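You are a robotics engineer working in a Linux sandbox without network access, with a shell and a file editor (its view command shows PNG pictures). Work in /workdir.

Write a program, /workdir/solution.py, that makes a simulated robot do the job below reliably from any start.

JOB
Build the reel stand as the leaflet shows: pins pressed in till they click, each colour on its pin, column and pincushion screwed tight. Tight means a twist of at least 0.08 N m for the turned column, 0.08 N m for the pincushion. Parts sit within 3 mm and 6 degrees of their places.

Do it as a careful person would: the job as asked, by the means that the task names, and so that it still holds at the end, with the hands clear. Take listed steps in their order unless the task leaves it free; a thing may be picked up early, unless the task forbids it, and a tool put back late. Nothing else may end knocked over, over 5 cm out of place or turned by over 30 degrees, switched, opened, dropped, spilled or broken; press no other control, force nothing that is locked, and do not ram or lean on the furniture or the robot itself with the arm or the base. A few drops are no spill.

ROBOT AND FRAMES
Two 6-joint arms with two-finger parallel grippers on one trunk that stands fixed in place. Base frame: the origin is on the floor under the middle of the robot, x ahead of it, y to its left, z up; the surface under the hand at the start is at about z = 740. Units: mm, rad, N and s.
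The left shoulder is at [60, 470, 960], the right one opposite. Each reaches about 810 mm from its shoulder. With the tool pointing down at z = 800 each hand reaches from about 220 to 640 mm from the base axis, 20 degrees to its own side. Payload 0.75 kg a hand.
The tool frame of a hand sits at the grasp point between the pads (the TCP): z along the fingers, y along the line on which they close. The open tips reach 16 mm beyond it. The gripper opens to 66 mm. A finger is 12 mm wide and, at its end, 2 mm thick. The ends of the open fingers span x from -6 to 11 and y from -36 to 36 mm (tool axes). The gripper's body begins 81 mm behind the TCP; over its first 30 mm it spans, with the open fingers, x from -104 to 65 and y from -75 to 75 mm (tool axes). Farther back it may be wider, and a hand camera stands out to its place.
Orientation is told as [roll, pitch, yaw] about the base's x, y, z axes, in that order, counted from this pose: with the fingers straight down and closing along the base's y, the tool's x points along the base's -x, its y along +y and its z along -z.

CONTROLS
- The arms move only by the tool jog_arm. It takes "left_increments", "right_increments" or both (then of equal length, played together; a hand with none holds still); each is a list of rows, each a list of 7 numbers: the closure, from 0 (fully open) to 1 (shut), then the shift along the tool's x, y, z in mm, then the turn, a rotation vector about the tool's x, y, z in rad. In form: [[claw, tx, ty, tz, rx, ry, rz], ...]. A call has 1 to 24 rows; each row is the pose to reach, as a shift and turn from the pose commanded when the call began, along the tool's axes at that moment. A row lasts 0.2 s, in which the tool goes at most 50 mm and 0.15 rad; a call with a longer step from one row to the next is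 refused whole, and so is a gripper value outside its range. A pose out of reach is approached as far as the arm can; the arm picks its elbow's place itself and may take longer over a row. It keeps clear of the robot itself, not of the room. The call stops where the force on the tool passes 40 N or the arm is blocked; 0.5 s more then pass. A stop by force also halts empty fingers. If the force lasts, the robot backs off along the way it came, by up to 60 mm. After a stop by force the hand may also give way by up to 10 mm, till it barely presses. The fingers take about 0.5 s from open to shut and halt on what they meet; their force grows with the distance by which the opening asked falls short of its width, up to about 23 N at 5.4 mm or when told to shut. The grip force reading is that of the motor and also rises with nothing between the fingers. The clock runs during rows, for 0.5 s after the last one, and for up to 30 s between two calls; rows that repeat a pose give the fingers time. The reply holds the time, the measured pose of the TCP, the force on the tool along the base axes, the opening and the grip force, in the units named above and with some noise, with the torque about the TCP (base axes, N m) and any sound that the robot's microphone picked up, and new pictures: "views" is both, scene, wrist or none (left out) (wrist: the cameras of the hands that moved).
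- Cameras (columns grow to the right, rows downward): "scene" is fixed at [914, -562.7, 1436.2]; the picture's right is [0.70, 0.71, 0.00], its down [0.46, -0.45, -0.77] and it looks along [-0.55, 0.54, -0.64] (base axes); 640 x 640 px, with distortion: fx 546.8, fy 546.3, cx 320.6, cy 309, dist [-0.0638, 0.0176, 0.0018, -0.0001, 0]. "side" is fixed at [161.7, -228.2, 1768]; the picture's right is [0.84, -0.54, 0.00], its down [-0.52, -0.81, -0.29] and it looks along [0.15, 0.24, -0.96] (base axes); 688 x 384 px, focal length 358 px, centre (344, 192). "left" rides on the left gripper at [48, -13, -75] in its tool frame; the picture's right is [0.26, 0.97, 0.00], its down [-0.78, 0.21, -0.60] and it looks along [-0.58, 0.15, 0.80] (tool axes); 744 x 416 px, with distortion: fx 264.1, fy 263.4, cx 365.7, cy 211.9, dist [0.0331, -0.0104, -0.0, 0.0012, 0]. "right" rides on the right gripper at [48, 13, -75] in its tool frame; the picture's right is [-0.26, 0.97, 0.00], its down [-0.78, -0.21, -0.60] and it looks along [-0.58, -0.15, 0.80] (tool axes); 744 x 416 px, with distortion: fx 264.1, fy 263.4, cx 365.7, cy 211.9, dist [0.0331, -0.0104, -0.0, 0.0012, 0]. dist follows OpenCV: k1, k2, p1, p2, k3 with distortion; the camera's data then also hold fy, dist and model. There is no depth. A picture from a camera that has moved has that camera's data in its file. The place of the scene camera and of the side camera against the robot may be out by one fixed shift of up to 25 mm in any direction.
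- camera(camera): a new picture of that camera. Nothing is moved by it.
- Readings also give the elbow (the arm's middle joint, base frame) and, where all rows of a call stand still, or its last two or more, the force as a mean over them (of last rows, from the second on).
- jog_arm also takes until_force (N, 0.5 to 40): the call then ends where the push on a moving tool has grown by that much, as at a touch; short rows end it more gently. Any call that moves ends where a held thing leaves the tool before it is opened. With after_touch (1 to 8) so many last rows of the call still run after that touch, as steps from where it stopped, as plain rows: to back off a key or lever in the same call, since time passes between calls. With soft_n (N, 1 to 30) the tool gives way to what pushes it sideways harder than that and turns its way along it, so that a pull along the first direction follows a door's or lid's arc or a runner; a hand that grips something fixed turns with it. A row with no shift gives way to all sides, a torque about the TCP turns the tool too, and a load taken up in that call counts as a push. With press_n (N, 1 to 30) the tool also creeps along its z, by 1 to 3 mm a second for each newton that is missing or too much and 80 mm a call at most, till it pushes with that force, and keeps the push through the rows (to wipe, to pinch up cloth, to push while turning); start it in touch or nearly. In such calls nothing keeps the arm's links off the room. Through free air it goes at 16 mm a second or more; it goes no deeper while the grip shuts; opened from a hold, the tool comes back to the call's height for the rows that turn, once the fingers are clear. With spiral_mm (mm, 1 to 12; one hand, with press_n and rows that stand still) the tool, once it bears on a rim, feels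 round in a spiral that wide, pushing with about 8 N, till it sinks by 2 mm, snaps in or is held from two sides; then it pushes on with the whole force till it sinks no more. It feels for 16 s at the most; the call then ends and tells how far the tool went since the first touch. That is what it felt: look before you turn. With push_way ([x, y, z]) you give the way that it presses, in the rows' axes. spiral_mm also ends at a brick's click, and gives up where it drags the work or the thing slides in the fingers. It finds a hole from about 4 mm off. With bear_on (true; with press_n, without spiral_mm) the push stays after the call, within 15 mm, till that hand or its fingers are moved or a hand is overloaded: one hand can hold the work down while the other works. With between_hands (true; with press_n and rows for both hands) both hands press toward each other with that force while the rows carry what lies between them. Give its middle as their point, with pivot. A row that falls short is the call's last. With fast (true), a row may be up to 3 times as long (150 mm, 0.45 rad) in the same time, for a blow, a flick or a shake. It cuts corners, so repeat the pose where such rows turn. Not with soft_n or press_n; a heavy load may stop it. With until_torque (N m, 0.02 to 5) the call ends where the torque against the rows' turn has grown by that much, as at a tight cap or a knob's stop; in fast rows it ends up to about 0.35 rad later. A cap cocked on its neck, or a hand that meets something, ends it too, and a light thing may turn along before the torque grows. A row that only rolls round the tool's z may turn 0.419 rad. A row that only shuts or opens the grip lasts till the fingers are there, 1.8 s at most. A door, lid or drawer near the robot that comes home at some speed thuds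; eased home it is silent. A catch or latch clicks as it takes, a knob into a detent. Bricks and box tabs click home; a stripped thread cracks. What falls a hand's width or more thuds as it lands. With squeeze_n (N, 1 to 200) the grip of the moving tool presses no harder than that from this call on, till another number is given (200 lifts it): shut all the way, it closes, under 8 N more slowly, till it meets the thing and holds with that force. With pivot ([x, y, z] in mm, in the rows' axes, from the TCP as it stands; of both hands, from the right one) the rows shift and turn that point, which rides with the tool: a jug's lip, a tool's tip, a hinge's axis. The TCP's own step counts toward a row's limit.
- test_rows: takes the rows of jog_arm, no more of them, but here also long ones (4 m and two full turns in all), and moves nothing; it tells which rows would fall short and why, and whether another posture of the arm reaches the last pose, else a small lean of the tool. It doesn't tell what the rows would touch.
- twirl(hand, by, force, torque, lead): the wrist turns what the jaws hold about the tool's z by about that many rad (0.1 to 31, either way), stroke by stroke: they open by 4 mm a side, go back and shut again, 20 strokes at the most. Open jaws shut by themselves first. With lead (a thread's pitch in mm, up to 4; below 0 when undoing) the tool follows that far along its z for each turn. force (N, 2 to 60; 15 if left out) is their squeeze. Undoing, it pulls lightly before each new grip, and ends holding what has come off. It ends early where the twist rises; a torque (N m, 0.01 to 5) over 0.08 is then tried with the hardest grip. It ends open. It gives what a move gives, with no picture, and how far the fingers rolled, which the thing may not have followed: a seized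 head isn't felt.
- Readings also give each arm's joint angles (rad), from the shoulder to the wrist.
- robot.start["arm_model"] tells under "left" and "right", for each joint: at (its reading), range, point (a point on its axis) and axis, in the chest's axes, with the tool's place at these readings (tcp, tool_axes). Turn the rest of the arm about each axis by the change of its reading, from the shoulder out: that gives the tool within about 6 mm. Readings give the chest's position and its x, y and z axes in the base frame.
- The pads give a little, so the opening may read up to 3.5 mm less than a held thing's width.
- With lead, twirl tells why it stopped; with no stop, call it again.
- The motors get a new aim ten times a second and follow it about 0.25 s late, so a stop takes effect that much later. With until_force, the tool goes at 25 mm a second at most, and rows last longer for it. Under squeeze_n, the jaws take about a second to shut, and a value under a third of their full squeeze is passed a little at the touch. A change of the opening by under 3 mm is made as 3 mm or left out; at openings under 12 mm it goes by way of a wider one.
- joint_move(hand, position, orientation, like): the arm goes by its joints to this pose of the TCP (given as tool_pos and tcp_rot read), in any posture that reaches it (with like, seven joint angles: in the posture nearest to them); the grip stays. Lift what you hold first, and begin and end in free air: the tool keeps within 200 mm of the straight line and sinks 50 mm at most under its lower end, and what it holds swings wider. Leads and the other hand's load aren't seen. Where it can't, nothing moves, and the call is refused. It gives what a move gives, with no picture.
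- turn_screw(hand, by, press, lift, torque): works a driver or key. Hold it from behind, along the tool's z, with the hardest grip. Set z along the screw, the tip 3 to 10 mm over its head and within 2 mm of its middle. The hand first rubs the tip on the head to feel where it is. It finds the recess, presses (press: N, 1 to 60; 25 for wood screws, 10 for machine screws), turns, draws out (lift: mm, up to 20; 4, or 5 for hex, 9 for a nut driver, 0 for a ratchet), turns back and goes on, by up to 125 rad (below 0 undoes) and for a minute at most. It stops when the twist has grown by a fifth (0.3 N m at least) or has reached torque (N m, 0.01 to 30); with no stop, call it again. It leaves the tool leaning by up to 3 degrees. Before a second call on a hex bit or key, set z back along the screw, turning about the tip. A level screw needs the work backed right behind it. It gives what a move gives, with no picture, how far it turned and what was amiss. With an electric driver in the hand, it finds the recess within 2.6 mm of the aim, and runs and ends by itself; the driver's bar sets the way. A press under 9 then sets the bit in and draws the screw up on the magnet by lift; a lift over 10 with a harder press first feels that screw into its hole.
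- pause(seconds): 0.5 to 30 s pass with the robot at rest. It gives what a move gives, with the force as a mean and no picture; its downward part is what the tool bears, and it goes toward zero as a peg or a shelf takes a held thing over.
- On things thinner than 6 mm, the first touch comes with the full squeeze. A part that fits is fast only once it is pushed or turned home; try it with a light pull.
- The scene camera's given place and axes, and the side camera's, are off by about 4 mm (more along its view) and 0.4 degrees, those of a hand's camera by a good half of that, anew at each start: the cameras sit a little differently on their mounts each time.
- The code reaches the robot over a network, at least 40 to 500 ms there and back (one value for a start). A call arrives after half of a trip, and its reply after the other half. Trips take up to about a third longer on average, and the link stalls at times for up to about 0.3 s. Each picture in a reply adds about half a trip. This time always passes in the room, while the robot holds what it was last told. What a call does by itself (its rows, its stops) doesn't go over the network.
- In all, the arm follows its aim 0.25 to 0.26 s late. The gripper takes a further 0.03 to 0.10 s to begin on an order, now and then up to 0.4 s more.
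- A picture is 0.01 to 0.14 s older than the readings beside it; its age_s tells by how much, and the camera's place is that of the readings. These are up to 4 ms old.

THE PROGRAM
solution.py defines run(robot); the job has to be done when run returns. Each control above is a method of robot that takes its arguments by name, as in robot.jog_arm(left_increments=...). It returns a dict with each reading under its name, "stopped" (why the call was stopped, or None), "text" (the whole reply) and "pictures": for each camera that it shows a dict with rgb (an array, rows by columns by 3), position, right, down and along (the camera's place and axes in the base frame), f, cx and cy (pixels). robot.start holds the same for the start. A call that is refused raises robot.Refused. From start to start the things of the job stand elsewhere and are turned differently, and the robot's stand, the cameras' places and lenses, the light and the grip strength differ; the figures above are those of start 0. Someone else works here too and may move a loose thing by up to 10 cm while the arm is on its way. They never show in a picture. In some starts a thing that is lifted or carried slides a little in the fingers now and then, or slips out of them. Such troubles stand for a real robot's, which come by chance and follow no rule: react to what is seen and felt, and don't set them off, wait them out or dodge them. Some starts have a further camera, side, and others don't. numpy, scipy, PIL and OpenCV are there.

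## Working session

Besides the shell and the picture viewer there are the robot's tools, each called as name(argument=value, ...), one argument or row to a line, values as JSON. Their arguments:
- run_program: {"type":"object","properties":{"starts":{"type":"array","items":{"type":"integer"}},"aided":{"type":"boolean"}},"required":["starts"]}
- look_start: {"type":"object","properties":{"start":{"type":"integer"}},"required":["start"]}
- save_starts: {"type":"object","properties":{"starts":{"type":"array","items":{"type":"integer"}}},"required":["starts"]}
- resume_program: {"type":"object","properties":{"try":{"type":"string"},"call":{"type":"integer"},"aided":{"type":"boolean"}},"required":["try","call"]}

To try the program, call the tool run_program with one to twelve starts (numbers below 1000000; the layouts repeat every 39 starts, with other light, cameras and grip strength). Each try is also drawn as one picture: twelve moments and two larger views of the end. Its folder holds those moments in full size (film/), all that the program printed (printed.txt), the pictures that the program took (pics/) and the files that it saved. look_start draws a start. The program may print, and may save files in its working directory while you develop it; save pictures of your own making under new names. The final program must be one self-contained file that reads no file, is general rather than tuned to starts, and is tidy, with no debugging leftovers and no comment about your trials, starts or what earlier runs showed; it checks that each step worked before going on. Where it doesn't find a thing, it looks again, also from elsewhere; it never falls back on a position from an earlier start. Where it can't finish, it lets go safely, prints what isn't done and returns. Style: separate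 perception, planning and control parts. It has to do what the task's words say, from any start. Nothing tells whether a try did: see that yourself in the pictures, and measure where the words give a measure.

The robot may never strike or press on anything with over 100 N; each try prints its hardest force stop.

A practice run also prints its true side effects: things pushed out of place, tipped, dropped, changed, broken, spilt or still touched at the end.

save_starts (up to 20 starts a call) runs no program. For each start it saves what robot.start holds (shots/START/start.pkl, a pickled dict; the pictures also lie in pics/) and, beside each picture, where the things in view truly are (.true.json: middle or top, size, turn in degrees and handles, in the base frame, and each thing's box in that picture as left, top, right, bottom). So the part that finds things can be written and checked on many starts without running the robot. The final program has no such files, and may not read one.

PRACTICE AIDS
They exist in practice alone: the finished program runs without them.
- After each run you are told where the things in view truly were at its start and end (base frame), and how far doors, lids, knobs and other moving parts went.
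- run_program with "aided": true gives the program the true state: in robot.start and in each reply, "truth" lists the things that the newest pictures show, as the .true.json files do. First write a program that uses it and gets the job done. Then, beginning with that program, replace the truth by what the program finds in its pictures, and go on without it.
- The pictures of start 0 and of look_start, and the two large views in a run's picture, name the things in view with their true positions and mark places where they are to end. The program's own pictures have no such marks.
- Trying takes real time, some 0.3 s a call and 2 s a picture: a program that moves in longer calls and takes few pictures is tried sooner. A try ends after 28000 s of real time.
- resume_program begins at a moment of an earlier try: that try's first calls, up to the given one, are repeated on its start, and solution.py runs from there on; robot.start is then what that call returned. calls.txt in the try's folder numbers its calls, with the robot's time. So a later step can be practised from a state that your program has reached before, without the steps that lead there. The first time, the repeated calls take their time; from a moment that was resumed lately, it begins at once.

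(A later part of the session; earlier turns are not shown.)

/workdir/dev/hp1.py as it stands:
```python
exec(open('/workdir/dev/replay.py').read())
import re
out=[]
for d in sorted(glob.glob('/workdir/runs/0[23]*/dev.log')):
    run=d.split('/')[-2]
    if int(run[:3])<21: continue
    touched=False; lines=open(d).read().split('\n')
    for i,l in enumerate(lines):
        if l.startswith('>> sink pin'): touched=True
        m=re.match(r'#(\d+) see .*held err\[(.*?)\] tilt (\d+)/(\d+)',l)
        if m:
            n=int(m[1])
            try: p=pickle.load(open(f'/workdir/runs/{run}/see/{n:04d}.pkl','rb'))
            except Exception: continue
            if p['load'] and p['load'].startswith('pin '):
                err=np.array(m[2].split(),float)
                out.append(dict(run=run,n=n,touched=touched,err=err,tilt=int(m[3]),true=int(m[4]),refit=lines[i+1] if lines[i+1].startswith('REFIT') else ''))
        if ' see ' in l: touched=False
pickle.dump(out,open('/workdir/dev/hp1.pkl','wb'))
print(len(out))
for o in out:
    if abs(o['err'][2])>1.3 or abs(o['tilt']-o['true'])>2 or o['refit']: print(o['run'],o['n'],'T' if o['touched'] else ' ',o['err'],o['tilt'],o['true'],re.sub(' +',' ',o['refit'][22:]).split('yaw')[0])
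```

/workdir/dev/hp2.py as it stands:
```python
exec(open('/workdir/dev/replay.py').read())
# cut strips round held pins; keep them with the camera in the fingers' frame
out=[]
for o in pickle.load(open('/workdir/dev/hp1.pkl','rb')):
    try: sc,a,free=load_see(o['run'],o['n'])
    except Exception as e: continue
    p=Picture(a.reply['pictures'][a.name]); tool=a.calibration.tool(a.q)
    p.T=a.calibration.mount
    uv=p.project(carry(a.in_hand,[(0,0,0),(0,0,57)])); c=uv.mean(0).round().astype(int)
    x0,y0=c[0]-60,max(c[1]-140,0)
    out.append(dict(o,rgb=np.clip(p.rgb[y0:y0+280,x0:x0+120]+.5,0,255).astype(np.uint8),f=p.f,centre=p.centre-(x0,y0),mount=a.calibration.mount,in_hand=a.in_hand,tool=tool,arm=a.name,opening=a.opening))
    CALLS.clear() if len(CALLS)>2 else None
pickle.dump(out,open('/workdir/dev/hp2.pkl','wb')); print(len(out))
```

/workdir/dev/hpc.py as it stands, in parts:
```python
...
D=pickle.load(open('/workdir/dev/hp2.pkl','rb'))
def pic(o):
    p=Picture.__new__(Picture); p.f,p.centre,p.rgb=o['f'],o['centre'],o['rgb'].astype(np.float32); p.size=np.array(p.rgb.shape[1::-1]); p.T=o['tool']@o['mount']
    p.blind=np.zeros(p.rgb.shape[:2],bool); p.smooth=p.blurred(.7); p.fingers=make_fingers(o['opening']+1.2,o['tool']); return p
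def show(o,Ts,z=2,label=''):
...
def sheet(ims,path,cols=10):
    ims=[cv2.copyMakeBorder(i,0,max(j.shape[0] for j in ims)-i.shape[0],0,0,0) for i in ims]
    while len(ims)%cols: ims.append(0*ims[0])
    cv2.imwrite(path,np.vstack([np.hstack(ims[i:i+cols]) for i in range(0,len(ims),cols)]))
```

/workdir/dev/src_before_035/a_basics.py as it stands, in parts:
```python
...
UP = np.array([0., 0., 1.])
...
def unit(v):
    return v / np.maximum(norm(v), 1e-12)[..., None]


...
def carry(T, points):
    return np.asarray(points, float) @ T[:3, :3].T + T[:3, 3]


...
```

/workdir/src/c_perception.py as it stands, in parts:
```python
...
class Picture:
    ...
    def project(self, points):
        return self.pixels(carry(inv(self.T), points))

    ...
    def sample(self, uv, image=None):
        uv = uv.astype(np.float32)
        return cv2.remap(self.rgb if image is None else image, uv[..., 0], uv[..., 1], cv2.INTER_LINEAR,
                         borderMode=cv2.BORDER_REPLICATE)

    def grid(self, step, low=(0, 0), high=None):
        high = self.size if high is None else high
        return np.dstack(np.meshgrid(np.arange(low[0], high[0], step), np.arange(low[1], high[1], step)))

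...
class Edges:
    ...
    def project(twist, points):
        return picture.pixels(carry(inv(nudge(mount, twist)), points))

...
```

```bash
cd /workdir; cat dev/hook.py; sed -n 1,300p src/d_planning.py
```

```text
# ---- development hook
import pickle, os, sys, time, traceback, copy, builtins
np.set_printoptions(precision=2, suppress=True, linewidth=200)
_LOG = open('dev.log', 'w')
def say(*a):
    builtins.print(*a, file=_LOG, flush=True)
def print(*a):
    say('PRINT', *a); builtins.print(*a)
    if sys.exc_info()[0]: say(traceback.format_exc())
class Proxy:
    def __init__(s, robot, n=0):
        s.r, s.start, s.Refused, s.n, s.things, s.origin = robot, robot.start, robot.Refused, n, [], None
        s.out = open('calls.pkl', 'wb'); s.note(robot.start); s.first = list(s.things)
    def note(s, r):
        if 'time' in r: s.last = r
        if r.get('truth'):
            t = r['truth']; s.things = t['things'] if isinstance(t, dict) else t
            s.watch()
            for t in s.things:
                if 'board' in t['name']: s.origin = np.array([t['centre'][0] + 45, t['centre'][1], 746])
    def watch(s):
        pass
    def __getattr__(s, name):
        def call(**k):
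            if s.last['time'] > globals().get('TIME_CAP', 3000) or os.path.exists('/workdir/STOP'): raise KeyboardInterrupt('cap')
            r = getattr(s.r, name)(**k); s.n += 1; s.note(r)
            pickle.dump((s.n, name, k, {a: b for a, b in r.items() if a != 'pictures'}), s.out); s.out.flush()
            if r.get('stopped') or r.get('heard'): say(f'#{s.n} {name} !!!', r.get('stopped'), r.get('heard'))
            return r
        return call
    def __reduce__(s): return (type(None), ())
PROXY = None
def START(): return int(os.getcwd().split('start')[-1].split('_')[0])
def true_name(part): return 'reel pin' if part.name.startswith('pin ') else ('large reel' if part.radius > 15 else 'small reel') if 'reel' in part.name else part.name
def true_of(part, things=None):
    ts = [t for t in things or PROXY.things if true_name(part) in t['name']]
    if not ts or PROXY.origin is None: return None
    t = min(ts, key=lambda t: norm(t['centre'] - PROXY.origin - (part.middle if part.T is not None else 0)))
    return t['centre'] - PROXY.origin, t['tilt'], t['yaw']
def versus(part):
    t = true_of(part)
    if t is None or part.T is None: return ''
    return f'err{(part.middle - t[0]).round(1)} tilt {np.degrees(np.arccos(np.clip(part.T[2, 2], -1, 1))):.0f}/{t[1]} yaw {np.degrees(np.arctan2(part.T[1, 0], part.T[0, 0])):.0f}/{t[2]:.0f}'
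def overlay(picture, bodies):
    im = cv2.resize(np.clip(picture.rgb * 1.25, 0, 255).astype(np.uint8)[..., ::-1], None, fx=2, fy=2, interpolation=cv2.INTER_CUBIC)
    for u, v in Edges(picture, bodies).uv: cv2.circle(im, (int((2 * u + .5) * 16), int((2 * v + .5) * 16)), 14, (0, 255, 0), -1, cv2.LINE_AA, 4)
    return im
def snap(scene): return {b.name: (b.T, b.cov) for b in [scene.base, scene.easel] + scene.parts}
_see = Scene.see
def see(self, arm, free=None):
    os.makedirs('see', exist_ok=True); t0 = time.process_time(); tag = f'see/{PROXY.n:04d}'
    while os.path.exists(tag + '.pkl'): tag += 'b'
    pickle.dump(dict(poses=snap(self), cal=arm.calibration.__dict__, q=arm.q, opening=arm.opening, name=arm.name, load=arm.load and arm.load.name, claw=arm.claw,
                     in_hand=arm.in_hand, free={p.name: c for p, c in (free or {}).items()}, fitted={p.name: h.name for p, h in self.holders.items()},
                     shot={a: b for a, b in arm.reply['pictures'][arm.name].items() if a != 'rgb'}), open(tag + '.pkl', 'wb'))
    tool, before = arm.tool, {p: p.T for p in free or {}}
    picture, r = _see(self, arm, free)
    o = f'#{PROXY.n} see {arm.name[0]} q{r.quality:.2f} n{sum(r.counts.values()):.0f} tool{twist_between(tool, arm.tool)[:3].round(1)} base{self.base.T[:2, 3].round(1)}'
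    for p in free or {}:
        d = twist_between(before[p], p.T)
        o += f' | {p.name} q{r.qualities[p]:.2f} n{r.counts[p]:.0f} d{d[:3].round(1)} {np.degrees(d[3:]).round(1)} z{p.T[2, 3]:.1f} {versus(p)}'
    if arm.load: o += f' | held {versus(arm.load)}'
    if self.tier in self.holders: o += f' | tier{np.degrees(self.tier_turn):.1f} {versus(self.tier)[-7:]}'
    say(o)
    return picture, r
Scene.see = see
_refit = refit
def refit(picture, bodies, part, guesses, margin):
    before = part.T; r = _refit(picture, bodies, part, guesses, margin)
    if r:
        d = twist_between(before, part.T); say(f'REFIT {sys._getframe(1).f_code.co_name} {part.name} d{d[:3].round(1)} {np.degrees(d[3:]).round(1)} {versus(part)}')
    return r
def others(): return ' '.join(f"{t['name'][-6:]}:{t['yaw']:.0f}" for t in PROXY.things if t['name'][-4:] in ('tier', 'foot', 'lumn', 'hion'))
_follow = Arm.follow
_MOVES = open('moves.pkl', 'wb')
def follow(self, path, look=False, **k):
    q0, trim = self.q, self.trim.copy()
    _follow(self, path, look, **k)
    who = sys._getframe(1)
    while who.f_code.co_name in ('glide', 'lower'): who = who.f_back
    who = who.f_code.co_name
    pickle.dump(dict(n=PROXY.n, name=self.name, q0=q0, path=np.array(path), aim=self.aim, q=self.q, trim=trim, kind=who, load=self.load and self.load.name), _MOVES); _MOVES.flush()
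    more = f' twist{self.twist:.2f} {others()}' if who in ('stroke',) else ''
    say(f'#{PROXY.n} t{self.reply["time"]:.0f} {who} {self.name[0]} err{(self.tool - self.calibration.tool(path[-1]))[:3, 3].round(1)} F{np.round(self.reply[self.name + "_contact_force"]).astype(int)} open{self.opening}' + more)
Arm.follow = follow
def traced(cls, name, tell):
    old = getattr(cls, name)
    def new(self, *a, **k):
        t0 = time.process_time(); r = old(self, *a, **k); say(f'>> {name}', tell(self, r, *a), f'{time.process_time() - t0:.1f}s'); return r
    setattr(cls, name, new)
traced(Handler, 'sink', lambda b, r, arm, place: f'{arm.load.name} miss{r} entry {place.entry:.1f}')
traced(Handler, 'line_up', lambda b, r, arm, place, off: f'miss{b.miss(arm, place)} offset{off[:2]}')
traced(Handler, 'plan', lambda b, r, part, goal: f'{part.name} cost {r.cost:.1f} ' + (f'{r.arm.name} pitch {np.degrees(np.arcsin(-r.pick[2, 0])):.0f} to {r.place.T[:3, 3]}' if r.arm else ''))
traced(Handler, 'plan_put', lambda b, r, arm, place: f'cost {r.cost:.1f} pitch {np.degrees(np.arcsin(-r.tool[2, 0])):.0f} arc {np.degrees(r.arc):.0f}')
traced(Handler, 'find', lambda b, r, part: f'{part.name} {part.T is not None and part.middle} {versus(part)}')
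_search, _settle = search, settle
def search(part, *a, **k):
    r = _search(part, *a, **k); say('search', part.name, f'{r[0]:.2f}'); return r
def settle(part, *a, **k):
    r = _settle(part, *a, **k)
    if sys._getframe(1).f_code.co_name == 'reach_for': say('settle', part.name, f'{r[0]:.2f}')
    return r
_support = support
def support(picture, part, others):
    r = _support(picture, part, others)
    if sys._getframe(1).f_code.co_name in ('sight', '<listcomp>', 'inspect'): say('support', part.name, r and round(r, 2))
    return r
_survey = Handler.survey
def survey(b):
    _survey(b)
    if not os.path.exists('survey.pkl'):
        pickle.dump([{**p.__dict__, 'smooth': None, 'fingers': None, 'rgb': np.clip(p.rgb + .5, 0, 255).astype(np.uint8)} for p in b.pictures], open('survey.pkl', 'wb'))
Handler.survey = survey
def checkpoint(b, tag):
    os.makedirs('state', exist_ok=True); objs, ids = [], {}
    def enc(o):
        if isinstance(o, (Body, Lathe, Hull, Place, Arm, Calibration, Scene, Handler)):
            if id(o) not in ids:
                ids[id(o)] = len(objs); objs.append(None)
                objs[ids[id(o)]] = type(o).__name__, {k: enc(v) for k, v in o.__dict__.items() if k not in ('robot', 'reply', 'pictures', 'listener')}
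            return ('@obj', ids[id(o)])
        if isinstance(o, dict): return ('@dict', [(enc(k), enc(v)) for k, v in o.items()])
        if isinstance(o, list): return [enc(v) for v in o]
        if isinstance(o, set): return ('@set', [enc(v) for v in o])
        if type(o) is tuple: return ('@tuple', [enc(v) for v in o])
        return o
    enc(b); pickle.dump((PROXY.n, objs), open(f'state/{tag}.pkl', 'wb')); say(f'CHECKPOINT {tag} call {PROXY.n}')
def restore(path, robot=None):
    n, objs = pickle.load(open(path, 'rb')); made = [globals()[c].__new__(globals()[c]) for c, _ in objs]
    def dec(o):
        if type(o) is tuple: return made[o[1]] if o[0] == '@obj' else {dec(k): dec(v) for k, v in o[1]} if o[0] == '@dict' else {dec(v) for v in o[1]} if o[0] == '@set' else tuple(dec(v) for v in o[1])
        return [dec(v) for v in o] if isinstance(o, list) else o
    for m, (_, d) in zip(made, objs): m.__dict__.update({k: dec(v) for k, v in d.items()})
    b = made[0]; b.robot, b.pictures = PROXY, []
    if PROXY:
        PROXY.n = n
        for a in b.arms: a.robot, a.reply, a.listener = PROXY, PROXY.start, b.hear
    return b
_attempt = Builder.attempt
def attempt(b, name, *a):
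    try: checkpoint(b, f'{PROXY.n:04d}')
    except Exception: say(traceback.format_exc())
    say(f'========== {name} t{PROXY.last["time"]:.0f} cpu{time.process_time():.0f}'); return _attempt(b, name, *a)
Builder.attempt = attempt
_run = globals().get('run')
def run(robot):
    global PROXY
    PROXY = Proxy(robot)
    try: (globals().get('experiment') or _run)(PROXY)
    except (Exception, KeyboardInterrupt): say(traceback.format_exc()); builtins.print(traceback.format_exc()[-400:])
    say('END cpu', time.process_time(), 't', PROXY.last['time'])
# ===================================================================================== PLANNING

PITCHES, AZIMUTHS = np.radians(np.arange(-90, 91, 5)), np.arange(24) * np.pi / 12
FINGER_GAP = 7.         # between each open finger and the part
BACK_OFF = 45.          # the hand comes in along its fingers from this far
HEADROOM = 16.          # a carried part stops this far over what it goes on or in
CRUISE = 44.            # paths keep above this height, in case a loose part has been moved
HOP_COST = 2.           # against the cost of awkward postures and tight places
FINGERTIPS = np.array([4.8, 0., 16.])

# One arm takes a part that it sees at seen_at with its tool at pick, and brings it to the place.
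Hop = namedtuple('Hop', 'cost arm seen_at pick place')
# An arm holds a part with its tool at this pose; if it is screwed, it can turn it clockwise by arc.
Hold = namedtuple('Hold', 'cost arm tool arc')


class Place:
    """Where a part can go: at the pose local on the body holder. It enters by entry mm, and finds its
    way in from capture mm aside. There it may be screwed, or it slides down to its seat by itself once it
    has entered by so many mm. The hand takes it in by depth, and it is in from the height inside on."""

    def __init__(self, holder, local, entry=0., capture=3., screwed=False, slides=0., name=None):
        self.holder, self.local, self.entry, self.capture = holder, local, entry, capture
        self.screwed, self.slides, self.name, self.depth = screwed, slides, name, slides or entry
        self.inside = entry - .8 * slides if slides else THREAD_LENGTH + 3 if screwed else 4.5

    @property
    def T(self):
        return self.holder.T @ self.local

    @property
    def let_go(self):
        """The part's pose when the hand lets go of it."""
        return shift(z=self.entry - self.depth) @ self.T

    def stuck_at(self, T):
        """The place of a part that has got stuck at the pose T on its way in."""
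        return Place(self.holder, inv(self.holder.T) @ T, self.entry)


def strain(q, leeway=0.):
    """How awkward the postures are; infinite for those that the arm cannot or should not take."""
    waist, shoulder, elbow, forearm, pitch, roll = np.moveaxis(q, -1, 0)
    outward = norm(UPPER_ARM) * np.sin(shoulder + ELBOW_STRAIGHT) + FOREARM * np.sin(shoulder + elbow)
    slack = np.stack([(elbow - .5) / .45, (2.45 - elbow) / .3, (1.18 - shoulder) / .1, (pitch - .4) / .3,
                      (2.1 - pitch) / .2, (1.7 - abs(forearm)) / .6, (2.85 - abs(roll)) / .5,
                      (outward * np.cos(waist) - 70) / 40], -1)
    cost = (np.maximum(1 - slack, 0) ** 2).sum(-1) + .03 * roll ** 2 + .15 * forearm ** 2
    return np.where((slack > -leeway).all(-1), cost, np.inf)


def misgiving(arm, q):
    """What the postures cost for being like those in which this arm has just had trouble."""
    return sum(1.5 * np.exp(-(norm(np.nan_to_num(q) - troubled) / .4) ** 2) for troubled in arm.troubled)


def platform_gap(arm, q):
    """How far the open hand stays from the robot's own platform, both as the arm reads and truly."""
    points = np.vstack([carry(forward(q + offsets)[0], OPEN_HAND) for offsets in (0, arm.calibration.offsets)])
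    return (points[:, ::2] - PLATFORM_EDGE).max(1).min()


def tool_poses(point):
    """Tool poses, by pitch and azimuth, that have this point of the tool at the origin. A pitch above
    zero leans the fingers along the azimuth and takes the camera down."""
    return np.array([[spin(azimuth) @ pose(rot((0, -pitch, 0)) @ DOWN) @ shift(*-point) for azimuth in AZIMUTHS]
                     for pitch in PITCHES])


PINCHES = tool_poses(PAD)


def opening_for(part):
    return min(part.grip_width + 2 * FINGER_GAP, FULL_OPENING)


def aligned(T, axis):
    """T swung about its origin till its z lies along the axis."""
    return pose(swing(T[:3, 2], axis) @ T[:3, :3], T[:3, 3])


def nearest_equal(part, T, reference):
    """Of the poses that look the same as T for this part, the one nearest to the reference."""
    if part.two_way and T[:3, 2] @ reference[:3, 2] < 0:
        T = part.flipped(T)
    return T if part.keyed else pose(aligned(reference, T[:3, 2])[:3, :3], T[:3, 3])


def levelled(part, T):
    """T turned about the part's axis so that its y is level, if that makes no difference to the part."""
    across = np.cross(UP, T[:3, 2])
    if part.keyed or norm(across) < .05:
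        return T
    return pose(np.c_[np.cross(unit(across), T[:3, 2]), unit(across), T[:3, 2]], T[:3, 3])


def off_the_floor(tools, opening):
    """The tool poses, raised where the fingertips would touch the mat or the table."""
    tips = np.vstack([np.add(FINGER_TIP[:4], (0, opening / 2, 0)) * (1, side, 1) for side in (1, -1)])
    tips = tips @ np.swapaxes(tools[..., :3, :3], -1, -2) + tools[..., None, :3, 3]
    tools = tools.copy()
    tools[..., 2, 3] += np.maximum((floor_at(tips) + 1.5 - tips[..., 2]).max(-1), 0)
    return tools


def envelope(part, T):
    """A prism round the part at the pose T."""
    a = np.arange(8) * np.pi / 4
    return Hull(carry(T, [(1.06 * part.radius * np.cos(b), 1.06 * part.radius * np.sin(b), z)
                          for b in a for z in (0, part.height)]))


def clearance(tools, opening, points, load=None):
    """For each tool pose, how far the hand and its load stay from the points and the floor."""
    room = np.empty(len(tools))
    outline = [np.add(hull.corners, (0, opening / 2, 0)) * (1, side, 1) for hull in FINGER for side in (1, -1)]
    outline = np.vstack(outline + ([load.corners] if load else []))
    for i, T in enumerate(tools):
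        local = carry(inv(T), points)
        near = local[norm(local) < 190]
        folded = np.c_[near[:, 0], np.abs(near[:, 1]) - opening / 2, near[:, 2]]
        slim, bulky = carry(T, outline), carry(T, PALM_OUTLINE)
        room[i] = np.concatenate(
            [hull.distance(folded) for hull in FINGER] +
            [hull.distance(local[local[:, 2] < -30]) - 4 for hull in PALM] +
            [slim[:, 2] - floor_at(slim) + 4, bulky[:, 2] - floor_at(bulky, 20) - 4] +
            ([load.distance(near)] if load else [])).min()
    return room


def surface(bodies):
    """Points on all of the bodies that stand out above the mat."""
    return np.vstack([carry(body.T, body.skin) for body in bodies])


class Station:
    """What it costs each arm to hold a part at a place, by pitch and azimuth of the grip; or, for a part
    that is in the hand already, by azimuth alone. With leeway, more awkward grips are put up with."""

    def __init__(self, part, place, arms, points, leeway=0., in_hand=None):
        self.part, self.place, self.arms, self.points, self.leeway = part, place, arms, points, leeway
        if in_hand is None:
            self.tools = off_the_floor(place.let_go @ shift(z=part.grip_height) @ PINCHES, opening_for(part))
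        else:
            self.tools = place.let_go @ np.array([[spin(a) for a in ([0] if part.keyed else AZIMUTHS)]]) @ inv(in_hand)
        stages = (self.tools, self.tools @ shift(z=-BACK_OFF), shift(z=place.depth + HEADROOM) @ self.tools)
        camera_side, across, along = np.moveaxis(self.tools[..., 2, :3], -1, 0)
        self.joints = np.array([[arm.calibration.joints(T) for T in stages] for arm in arms])
        self.cost = (strain(self.joints, leeway).max(1) + 1.2 * np.arccos(np.clip(-along, -1, 1)) ** 2 +
                     20 * across ** 2 + 3 * np.maximum(camera_side + .1, 0) ** 2)
        self.cost[:, np.maximum(np.abs(across) - .4, along + .35) > leeway / 2] = np.inf
        self.arcs, self.checked = np.zeros(self.cost.shape), False

    def check(self):
        """Adds the cost of coming close to things, which takes longer to find."""
        opening, usable, self.checked = opening_for(self.part), np.isfinite(self.cost).any(0), True
        points = np.vstack([self.points[norm(self.points - self.place.T[:3, 3]) < 270],
                            carry(self.place.let_go, self.part.skin)])
        room, least = np.where(usable, np.inf, -1.), 2 - 30 * self.leeway ** 2
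        for back in (0, 30):
            usable = room > least
            room[usable] = np.minimum(room[usable], clearance(self.tools[usable] @ shift(z=-back), opening, points))
        self.cost = self.cost + np.where(room > least, np.maximum(1 - (room - 2) / 4.5, 0) ** 2, np.inf)
        for arm, q, cost in zip(self.arms, self.joints[:, 0], self.cost):
            usable = np.isfinite(cost)
            gaps = np.array([platform_gap(arm, posture) for posture in q[usable]])
            cost[usable] += np.where(gaps > -20 * self.leeway, np.maximum(1 - gaps / 10, 0) ** 2, np.inf)
            cost += misgiving(arm, q)
        if self.place.screwed:
            self.weigh_strokes()
        return self

    def weigh_strokes(self):
        """Lets each grip cost what the best clockwise stroke from it does."""
        q, worst, options = self.joints[:, 0], self.cost, []
        smooth = np.abs(q - np.roll(q, 1, 2)).max(-1) < .7
        for steps in range(1, 17):
            onward = np.where(np.roll(smooth, steps - 1, 2), np.roll(self.cost, steps, 2), np.inf)
            worst = np.maximum(worst, onward)
            options.append(worst + 10 / steps)
        self.cost, self.arcs = np.min(options, axis=0), (np.argmin(options, axis=0) + 1) * AZIMUTHS[1]

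    @property
    def holds(self):
        """The least cost for each way of holding the part that makes a difference to it."""
        return self.cost if self.part.keyed else self.cost.min(2, keepdims=True)

    def best(self):
        index = np.unravel_index(self.cost.argmin(), self.cost.shape)
        return Hold(self.cost[index], self.arms[index[0]], self.tools[index[1:]], self.arcs[index])


def plan_hop(part, start, goal, relays, arms, points, leeway):
    """The first hop of the cheapest route for the part to its goal: directly or by way of relays."""
    ends_up = [part.T, part.flipped(part.T)] if part.two_way else [part.T]
    starts = [Place(start.holder, inv(start.holder.T) @ levelled(part, T), start.entry) for T in ends_up]
    stations = [Station(part, place, arms, points, leeway) for place in [goal] + starts + relays]
    while True:
        holds = np.array([station.holds.ravel() for station in stations])
        hops = np.array([(holds + row).min(1) for row in holds]) + HOP_COST
        to_goal, onward = shortest_path(hops, indices=0, return_predecessors=True)
        route = [1 + to_goal[1:1 + len(starts)].argmin()]
        if not np.isfinite(to_goal[route[0]]):
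            return Hop(np.inf, None, None, None, None)
        while route[-1]:
            route.append(onward[route[-1]])
        unchecked = [stations[i] for i in route if not stations[i].checked]
        if not unchecked:
            break
        unchecked[0].check()
    first, second = stations[route[0]], stations[route[1]]
    a, p, z = np.unravel_index((first.holds + second.holds).argmin(), first.holds.shape)
    pick = first.tools[p, z if part.keyed else first.cost[a, p].argmin()]
    return Hop(to_goal[route[0]], arms[a], first.place.T, pick, second.place)


def free_spots(part, board, points, also_lying):
    """Places on the mat where the part can be set down with room round it."""
    spots = [np.array([x, y, 0.]) for x in (-175, -140, -100, -20) for y in range(-300, 301, 50)]
    spots = [spot for spot in spots if norm((points - spot)[:, :2]).min() > part.radius + 28
             and spot[0] - part.radius > MAT_X[0] + 5]
    poses = [shift(*spot) @ spin(k * np.pi / 2) for spot in spots for k in range(4 if part.keyed else 1)]
    poses = [] if part.slim else poses
    if also_lying:
        lying = pose(rot((0, np.pi / 2, 0)), (-part.height / 2, 0, part.radius))
        poses += [shift(*spot) @ spin(k * np.pi / 4) @ lying for spot in spots[::3] for k in range(8)]
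    return [Place(board, T) for T in poses]


def plan_press(top, arms, points, opening, sideways):
    """The best way to bring the fingertips to the point top from above. Where the hand has to lean, it
    does so sideways (toward one of its fingers) or not, as told."""
    rolls = (-np.pi / 2, np.pi / 2) if sideways else (0.,)
    tools = np.array([shift(*top) @ tool_poses(np.zeros(3)) @ spin(roll) @ shift(*-FINGERTIPS) for roll in rolls])
    tools, options = tools.reshape(-1, 4, 4), []
    lean = np.arccos(np.clip(-tools[:, 2, 2], -1, 1))
    for arm in arms:
        q = np.array([arm.calibration.joints(shift(z=z) @ tools) for z in (-10, 20)])
        cost = strain(q).max(0) + misgiving(arm, q[0]) + 3 * np.maximum(tools[:, 2, 0], 0)
        cost = cost + np.where(lean < .62, 10 * lean ** 2, np.inf)
        options += [Hold(cost[i], arm, tools[i], 0.) for i in np.flatnonzero(np.isfinite(cost))]
    for hold in sorted(options, key=lambda hold: hold.cost):
        if clearance([shift(z=-6) @ hold.tool], opening, points)[0] > 4:
            return hold
    raise Trouble('no hand can press there')


def plan_view(arm, target, distance, points, avoid=()):
    """The cheapest posture in which the hand's camera sees the target from that far, away from the
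    camera places to avoid; as (cost, joints)."""
    mount = arm.calibration.mount
    tools = (shift(*target) @ tool_poses(carry(mount, unit(np.array([0, .12, 1.])) * distance))).reshape(-1, 4, 4)
    cameras, q = tools @ mount, arm.calibration.joints(tools)
    cost = strain(q) + 3 * (np.arccos(-cameras[:, 2, 2]) - .55) ** 2 + np.where(cameras[:, 2, 2] > -.35, np.inf, 0)
    for eye in avoid:
        cost = cost + 2 * np.exp(-(norm(cameras[:, :3, 3] - eye) / (.5 * distance)) ** 2)
    for i in np.argsort(cost)[:60]:
        if np.isfinite(cost[i]) and min(clearance([tools[i]], FULL_OPENING, points)[0], platform_gap(arm, q[i])) > 25:
            return cost[i], q[i]
    return np.inf, None


def plan_path(arm, end, opening, points, load=None):
    """Postures from the arm's own to end that keep clear of things, with the shoulder raised on the
    way no more than it takes."""
    start, raised, best = arm.q, np.array([0, -1., 0, 0, 0, 0]), (-np.inf, None)
    for a, b in sorted(itertools.product((0, .05, .12, .22, .36, .55), repeat=2), key=lambda ab: sum(ab) + max(ab)):
        corners = [start, start + a * raised, end + b * raised, end]
        path = np.vstack([np.linspace(p, q, int(norm((q - p) * (1, 1, .7, .4, .4, .2)) / .035) + 2)
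                          for p, q in zip(corners, corners[1:])])
        tools = np.array([arm.calibration.tool(q) for q in path])
        room, at = clearance(tools, opening, points, load), tools[:, :3, 3]
        needed = np.minimum(room[0] - 2 + .2 * norm(at - at[0]), room[-1] - 2 + .2 * norm(at - at[-1]))
        lowest = (tools[:, 2, :3] @ np.vstack([FINGERTIPS, *([load.corners] if load else [])]).T).min(1) + at[:, 2]
        away = np.minimum(norm((at - at[0])[:, :2]), norm((at - at[-1])[:, :2]))
        spare = min((room - np.minimum(needed, 16)).min(), np.where(away > 45, lowest - CRUISE - 10, 1).min())
        if spare > best[0]:
            best = spare, corners[1:]
        if spare > 0:
            break
    if best[0] < -8:
        raise Trouble('no free path')
    return best[1]


class Groping:
    """Where to try next for a hole, as an offset from where it is seen, given the tries that failed."""
    CELL = .2

    def __init__(self, capture):
        self.capture, self.offsets = capture, plane(*[np.arange(-30, 31) * self.CELL] * 2, 0)
        self.chance = (1 + (norm(self.offsets) / 1.6) ** 2) ** -2.5

    def failed_at(self, offset):
        self.chance *= 1 - .75 * np.exp(-(norm((self.offsets - offset)[..., :2]) / self.capture) ** 4)

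    @property
    def next(self):
        worth = cv2.GaussianBlur(self.chance, (0, 0), .6 * self.capture / self.CELL)
        return self.offsets.reshape(-1, 3)[worth.argmax()]
```

```bash
cd /workdir; grep -n "REFIT\|^WG\|PRINT" runs/037_start318/dev.log | cut -c1-220 | head -40; cat dev/replay.py; python dev/hp1.py | head -1; time python dev/hp2.py
```

```text
85:REFIT track_load pin 4 d[-0.  -0.   1.4] [ 0.1 -0.   0. ] err[-0.3  0.3  0.6] tilt 0/2 yaw 1/-91
86:WG l pitch 21 grip 33 before[ 1.3  0.9 10.2] at[ 2.4  0.5 10.3] lag 4.7 V0 [ 1.3  0.5 10.4] [ -0.6 -11.1  10.1] [-4.1 13.8  0.2] IN2 then err[-0.3  0.3  0.6] tilt 0/2 yaw 1/-91
94:WG l pitch 20 grip 33 before[-0.8  0.3 10. ] at[-0.6  0.3 10. ] lag 4.4 V1 [-0.8  0.2  1.9] IN0 then err[-0.1 -0.1  0.5] tilt 0/2 yaw 1/-90
102:WG l pitch 21 grip 33 before[ 1.7  0.2 10.8] at[ 2.5 -0.1 10.7] lag 5.1 V2 [ 0.4 -0.3  9.5] [-1.9  0.3  4.1] IN1 then err[-0.1  0.2  0.2] tilt 1/3 yaw 2/-90
110:REFIT track_load pin 4 d[ 1.2 -1.2 -0.1] [-2.8 -2.8  0. ] err[-0.1  0.6  0.4] tilt 4/1 yaw 1/-93
111:WG l pitch 21 grip 33 before[ 1.8 -0.7 10.5] at[ 2.8 -0.9 10.5] lag 4.9 V0 [ 0.8 -1.9 10.5] [ -4.1 -13.9   5. ] IN1 then err[-0.1  0.6  0.4] tilt 4/1 yaw 1/-93
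114:REFIT track_load pin 4 d[  0.1   0.1 -21.5] [-0. -0.  0.] err[ -0.4   0.9 -20.9] tilt 0/3 yaw 1/-93
120:WG l pitch 16 grip 33 before[-1.1 -0.5  6.1] at[-0.2 -0.6  2.6] lag -3.0 DIRECT then err[ -0.7   0.4 -21.6] tilt 0/3 yaw 1/-92
128:WG l pitch 16 grip 33 before[ 0.7 -1.4  7.9] at[ 1.2 -1.5  5.5] lag -0.1 DIRECT then err[ -0.2   0.8 -21.8] tilt 0/3 yaw 1/-92
135:WG l pitch 16 grip 33 before[ 1.4 -0.  11.6] at[-2.2  0.2  0.9] lag -7.7 DIRECT then err[ -0.4   0.3 -21.6] tilt 0/4 yaw 1/-92
167:PRINT pin for the blue reel: the pin 4 is not where it was
221:REFIT track_load pin 3 d[ 0.  -0.   0.9] [-0. -0. -0.] err[-0.6  0.7  0.3] tilt 0/0 yaw -0/-90
232:REFIT track_load pin 3 d[ 2.8 -5.   0.8] [-12.1  -6.9   0.1] err[-0.   0.4 -2.1] tilt 13/8 yaw -45/-138
233:WG l pitch 20 grip 33 before[-0.6 -5.4 10.4] at[-0.4 -5.3 10.4] lag 4.8 V1 [ 2.1 -4.3 10.2] [ 0.6 -2.9 10.1] [-4.1 -0.6  0.8] IN2 then err[-0.   0.4 -2.1] tilt 13/8 yaw -45/-138
235:PRINT pin for the blue reel: the pin 3 cannot be put there as it is held
267:REFIT track_load pin 3 d[  0.   0. -11.] [ 0.  0. -0.] err[ -1.4  -0.1 -12. ] tilt 0/5 yaw 15/-78
273:REFIT track_load pin 3 d[  0.  -0. -21.] [-0. -0. -0.] err[ -0.8  -0.2 -33.5] tilt 0/5 yaw 15/-78
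274:WG l pitch 6 grip 34 before[ 0.   0.4 12.5] at[-0.2  0.6  8.4] lag -0.6 DIRECT then err[ -0.8  -0.2 -33.5] tilt 0/5 yaw 15/-78
282:WG l pitch 6 grip 33 before[ 1.1  0.5 13.1] at[0.3 0.8 8.5] lag -0.5 DIRECT then err[ -1.3   0.3 -33.2] tilt 1/5 yaw 15/-78
290:WG l pitch 6 grip 33 before[-2.4  1.3 10.2] at[-1.4  0.2  7.9] lag -1.1 DIRECT then err[ -0.9  -0.3 -32.9] tilt 1/5 yaw 15/-77
299:WG l pitch 6 grip 33 before[-0.1 -0.4  9.8] at[-0.3 -0.3  7.2] lag 1.2 DIRECT then err[ -1.3   0.5 -33.7] tilt 0/5 yaw 15/-77
307:WG l pitch 6 grip 33 before[-1.  -0.7 10.2] at[-1.  -0.7  8.4] lag -0.6 DIRECT then err[ -0.7   0.2 -33. ] tilt 1/5 yaw 16/-77
310:REFIT track_load pin 3 d[ -0.1   0.1 -44. ] [0. 0. 0.] err[  0.4  55.7 -27.1] tilt 0/0 yaw 16/-90
315:REFIT track_load pin 3 d[ -0.2   0.  -34.3] [-0.   0.1 -0. ] err[ -3.8  55.8 -11.1] tilt 1/0 yaw 15/-90
316:WG l pitch 5 grip 33 before[ 0.3  0.4 16.8] at[-4.4  1.8  7.4] lag -4.6 DIRECT then err[ -3.8  55.8 -11.1] tilt 1/0 yaw 15/-90
317:PRINT pin for the blue reel: the left arm cannot reach there
345:REFIT track_load pin 3 d[  0.    0.1 -42.1] [ 0.1 -0.   0. ] err[ -0.6  53.9 -14.9] tilt 0/0 yaw -30/-90
346:PRINT pin for the blue reel: the left arm cannot reach there
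374:REFIT track_load pin 3 d[ -0.1   0.3 -42.5] [0.1 0.  0. ] err[  0.9 -56.9 -14.8] tilt 0/0 yaw -45/-90
377:REFIT track_load pin 3 d[  0.    0.1 -18.1] [ 0. -0.  0.] err[  0.2 -54.2  -3.1] tilt 0/0 yaw -45/-90
378:PRINT pin for the blue reel: the left arm cannot reach there
546:REFIT track_load pin 2 d[ 1.6 -1.   0.2] [-2.2 -3.6  0. ] err[-0.9 -0.1 -0.6] tilt 4/4 yaw -15/-106
547:WG l pitch 25 grip 33 before[ 0.1 -1.2 10. ] at[ 0.2 -1.2  9.9] lag 4.3 V2 [-2.1  0.   3.5] IN0 then err[-0.9 -0.1 -0.6] tilt 4/4 yaw -15/-106
555:WG l pitch 21 grip 33 before[-0.8  0.3  8. ] at[-0.7  0.2  5.2] lag -0.4 DIRECT then err[-0.8 -0.1 -0.2] tilt 0/0 yaw -15/-106
563:WG l pitch 21 grip 33 before[-0.8 -0.6  8.3] at[-0.3 -0.6  5. ] lag -0.6 DIRECT then err[-0.7  0.4  0. ] tilt 0/1 yaw -15/-106
571:WG l pitch 21 grip 33 before[ 0.8 -0.8 10.4] at[ 2.3 -1.5 10.3] lag 4.7 V0 [-0.5 -3.9 10.1] [ -7.1 -12.7   0.9] IN1 then err[-0.4  0.4 -0.2] tilt 0/1 yaw -17/-106
574:REFIT track_load pin 2 d[0. 0. 1.] [ 0.  0. -0.] err[-0.6  0.2  0.7] tilt 0/1 yaw -17/-107
580:WG l pitch 21 grip 33 before[-0.2 -0.9 10.5] at[ 0.3 -1.  10.5] lag 4.9 V1 [ 0.4 -0.5  3.1] IN0 then err[-0.9  0.9  0.2] tilt 0/2 yaw -17/-108
588:WG l pitch 21 grip 33 before[-0.3  1.2 10.8] at[-0.  0.  6.] lag 0.4 DIRECT then err[-0.1  0.3  1.3] tilt 0/1 yaw -17/-108
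596:REFIT track_load pin 2 d[ 0.6 -0.4 -0.1] [-1.  -1.6 -0. ] err[-0.9 -0.   0.4] tilt 2/0 yaw -17/-109
exec(open('/workdir/dev/common.py').read())
class Mock(Arm):
    def __init__(s): pass
CALLS={}
def calls_of(run):
    if run not in CALLS: CALLS[run]={c[0]:c[3] for c in stream(f'/workdir/runs/{run}/calls.pkl')}
    return CALLS[run]
PICS={}
def load_see(run,n,tag=''):
    calls=calls_of(run); run=f'/workdir/runs/{run}'
    d=pickle.load(open(f'{run}/see/{n:04d}{tag}.pkl','rb')); sc=Scene()
    by={x.name:x for x in [sc.base,sc.easel]+sc.parts}
    for k,(T,cov) in d['poses'].items(): by[k].T,by[k].cov=T,cov
    sc.holders={by[k]:by[h[0] if isinstance(h,tuple) else h] for k,h in d.get('fitted',{}).items()}; sc.by=by
    a=Mock(); a.calibration=Calibration.__new__(Calibration); a.calibration.__dict__=d['cal']
    a.q,a.opening,a.name,a.in_hand,a.load=d['q'],d['opening'],d['name'],d['in_hand'],by.get(d['load'])
    a.claw=d.get('claw',1 if a.load else .5)
    if n in calls: a.q=readq(calls[n],a.name); a.truth=calls[n].get('truth')
    if run not in PICS: PICS[run]=[(f,json.load(open(f))['position']) for f in sorted(glob.glob(f'{run}/pics/*.json')) if not f.endswith('true.json')]
    fs=[f for f,p in PICS[run] if f.endswith(a.name+'.json') and np.allclose(p,d['shot']['position'],atol=.06)]
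    f=fs[0].replace('.json','.png')
    a.reply=dict(pictures={a.name:dict(d['shot'],rgb=cv2.imread(f)[...,::-1].copy())})
    return sc,a,{by[k]:c for k,c in d['free'].items()}
def sees(run): return sorted({int(os.path.basename(f)[:4]) for f in glob.glob(f'/workdir/runs/{run}/see/*.pkl')})
def overlay(picture,bodies,z=2,box=None,gain=1.3,dots=True,**k):
    im=cv2.resize(np.clip(picture.rgb*gain,0,255).astype(np.uint8)[...,::-1],None,fx=z,fy=z,interpolation=cv2.INTER_CUBIC)
    if dots:
        for u,v in Edges(picture,bodies,**k).uv: cv2.circle(im,(int((z*u+(z-1)/2)*16),int((z*v+(z-1)/2)*16)),14,(0,255,0),-1,cv2.LINE_AA,4)
    return im if box is None else im[max(box[1],0)*z:box[3]*z,max(box[0],0)*z:box[2]*z]
def rendered(picture,bodies,z,box,gain=1.3):
    uv=picture.grid(1/z,box[:2],box[2:]); return np.clip(picture.render(bodies,uv)[2][...,::-1]*gain,0,255).astype(np.uint8)
1911
1911Traceback (most recent call last):
  File "/workdir/dev/hp1.py", line 22, in <module>
    if abs(o['err'][2])>1.3 or abs(o['tilt']-o['true'])>2 or o['refit']: print(o['run'],o['n'],'T' if o['touched'] else ' ',o['err'],o['tilt'],o['true'],re.sub(' +',' ',o['refit'][22:]).split('yaw')[0])
                                                                         ~~~~~^^^^^^^^^^^^^^^^^^^^^^^^^^^^^^^^^^^^^^^^^^^^^^^^^^^^^^^^^^^^^^^^^^^^^^^^^^^^^^^^^^^^^^^^^^^^^^^^^^^^^^^^^^^^^^^^^^^^^^^^^^^^
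BrokenPipeError: [Errno 32] Broken pipe

real	1m38.652s
user	1m34.894s
sys	0m2.724s
```

```bash
cd /workdir; cat > dev/hp5.py <<'E'
exec(open('/workdir/dev/hpc.py').read())
rng=np.random.default_rng(int(sys.argv[1])); idx=rng.choice(len(D),24,replace=False)
sheet([show(D[i],[D[i]['tool']@D[i]['in_hand']],label=f"{i} {D[i]['tilt']}/{D[i]['true']} {D[i]['err'][2]:.1f}") for i in idx],'/workdir/v/a.png',cols=12)
E
python dev/hp5.py 1
```

```text
(no output)
```

View /workdir/v/a.png

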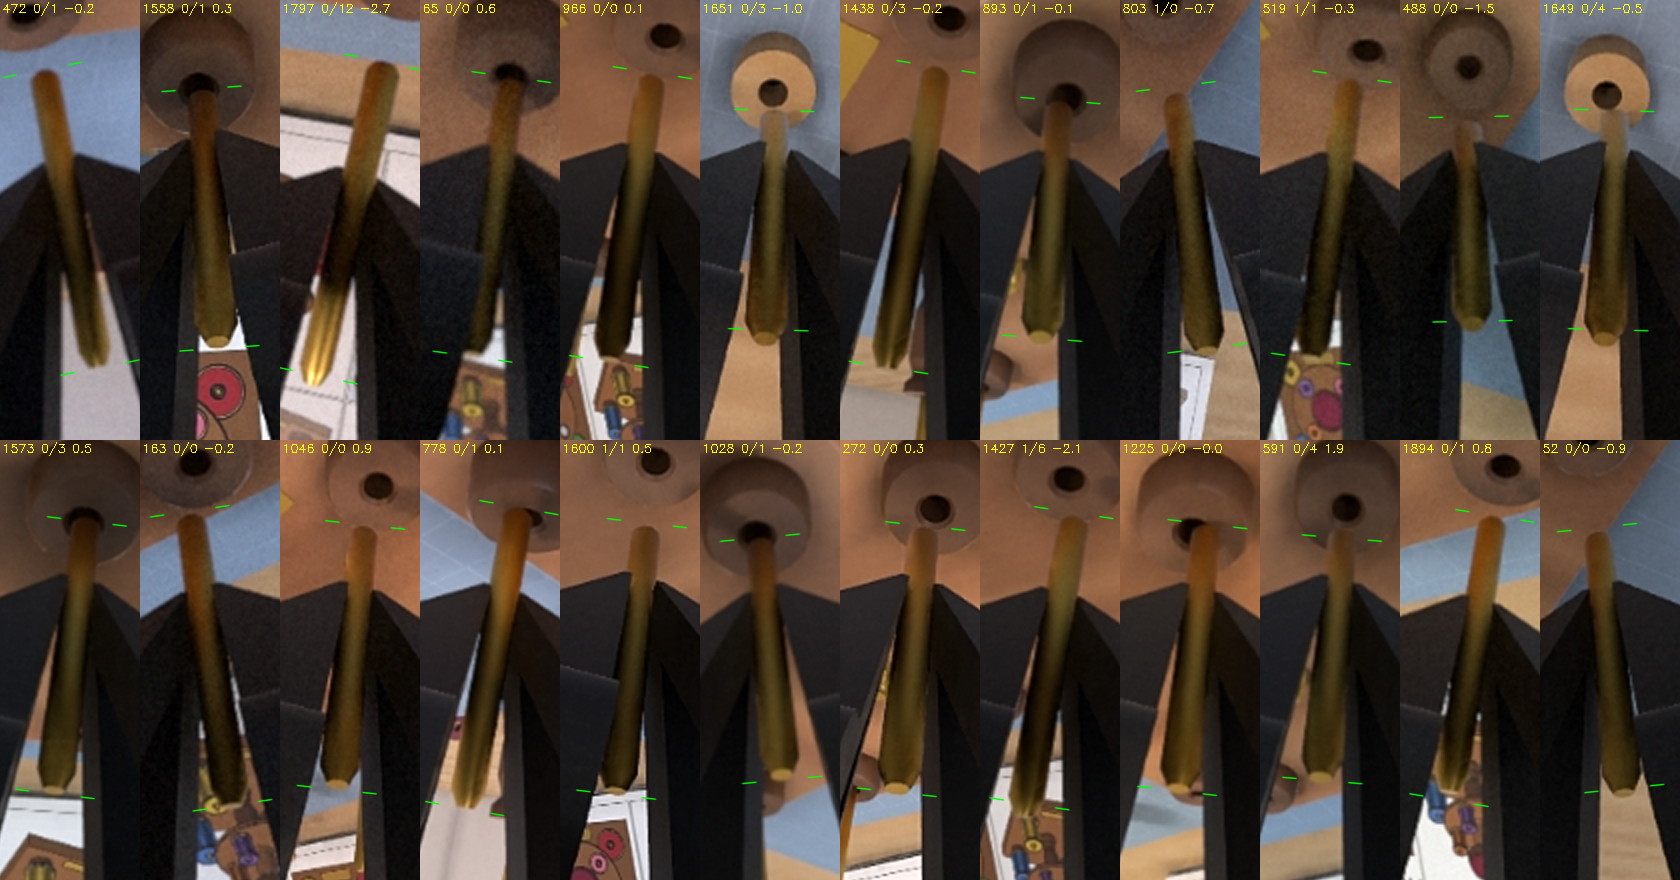

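```bash
cd /workdir; cat > dev/hp6.py <<'E'
exec(open('/workdir/dev/hpc.py').read())
import matplotlib; matplotlib.use('Agg'); import matplotlib.pyplot as plt
rng=np.random.default_rng(0); calm=[o for o in D if abs(o['err'][2])<.8 and o['true']<=1 and o['tilt']<=1]
fig,ax=plt.subplots(4,4,figsize=(18,11))
for a,o in zip(ax.ravel(),[calm[i] for i in rng.choice(len(calm),16,replace=False)]):
    p=pic(o); T=o['tool']@o['in_hand']; z=np.linspace(-14,66,300); uv=p.project(carry(T,np.outer(z,UP)))
    d=unit(uv[-1]-uv[0])[::-1]*(1,-1)
    c=np.mean([p.sample((uv+k*d)[None])[0] for k in range(-3,4)],0)
    for k,col in enumerate('rgb'): a.plot(z,c[:,k],col)
    a.plot(z,c[:,2]-.3*c[:,1],'k'); a.set_title(f"pitch {np.degrees(np.arcsin(-o['tool'][2,0])):.0f}"); a.grid(); a.set_ylim(-15,150)
plt.tight_layout(); plt.savefig('/workdir/v/a.png',dpi=85)
E
python dev/hp6.py
```

```text
Traceback (most recent call last):
  File "/workdir/dev/hp6.py", line 2, in <module>
    import matplotlib; matplotlib.use('Agg'); import matplotlib.pyplot as plt
    ^^^^^^^^^^^^^^^^^
ModuleNotFoundError: No module named 'matplotlib'
```

View /workdir/v/a.png

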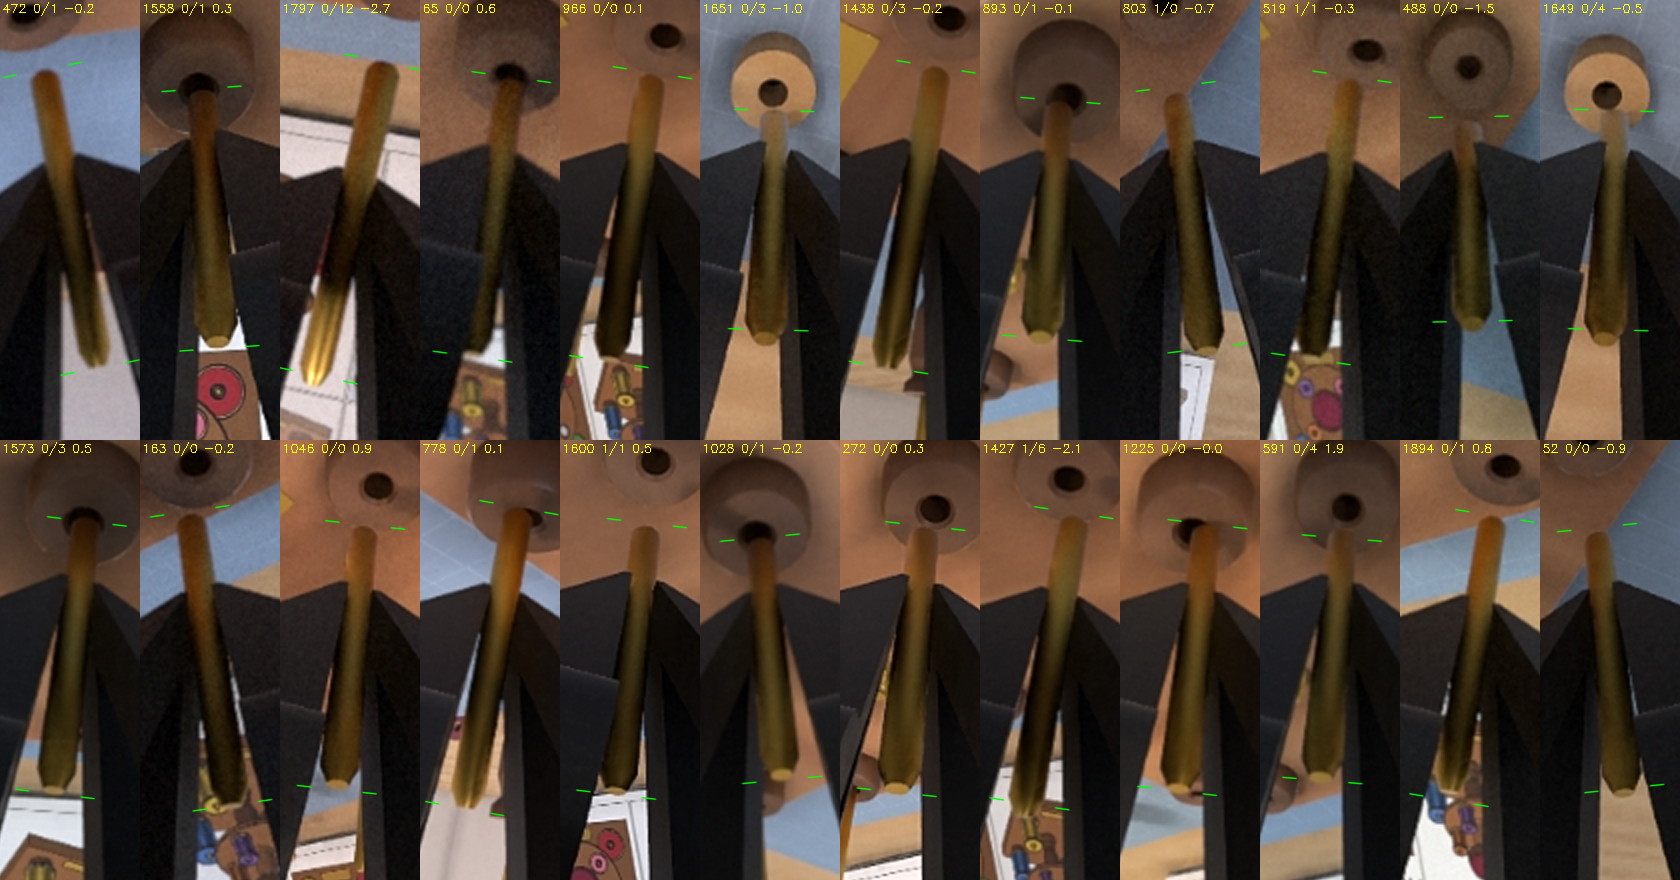

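```bash
cd /workdir; cat > dev/hp6.py <<'E'
exec(open('/workdir/dev/hpc.py').read())
rng=np.random.default_rng(1); idx=rng.choice(len(D),24,replace=False)
ims=[]
for i in idx:
    o=dict(D[i]); rgb=cv2.GaussianBlur(o['rgb'].astype(np.float32),(0,0),.7)
    F=rgb[...,2]-.25*rgb[...,1]; o['rgb']=np.repeat(np.clip(np.sqrt(np.maximum(F+8,0))*18,0,255)[...,None],3,2)
    ims.append(show(o,[o['tool']@o['in_hand']],label=f"{i} p{np.degrees(np.arcsin(-o['tool'][2,0])):.0f}"))
sheet(ims,'/workdir/v/a.png',cols=12)
E
python dev/hp6.py
```

```text
(no output)
```

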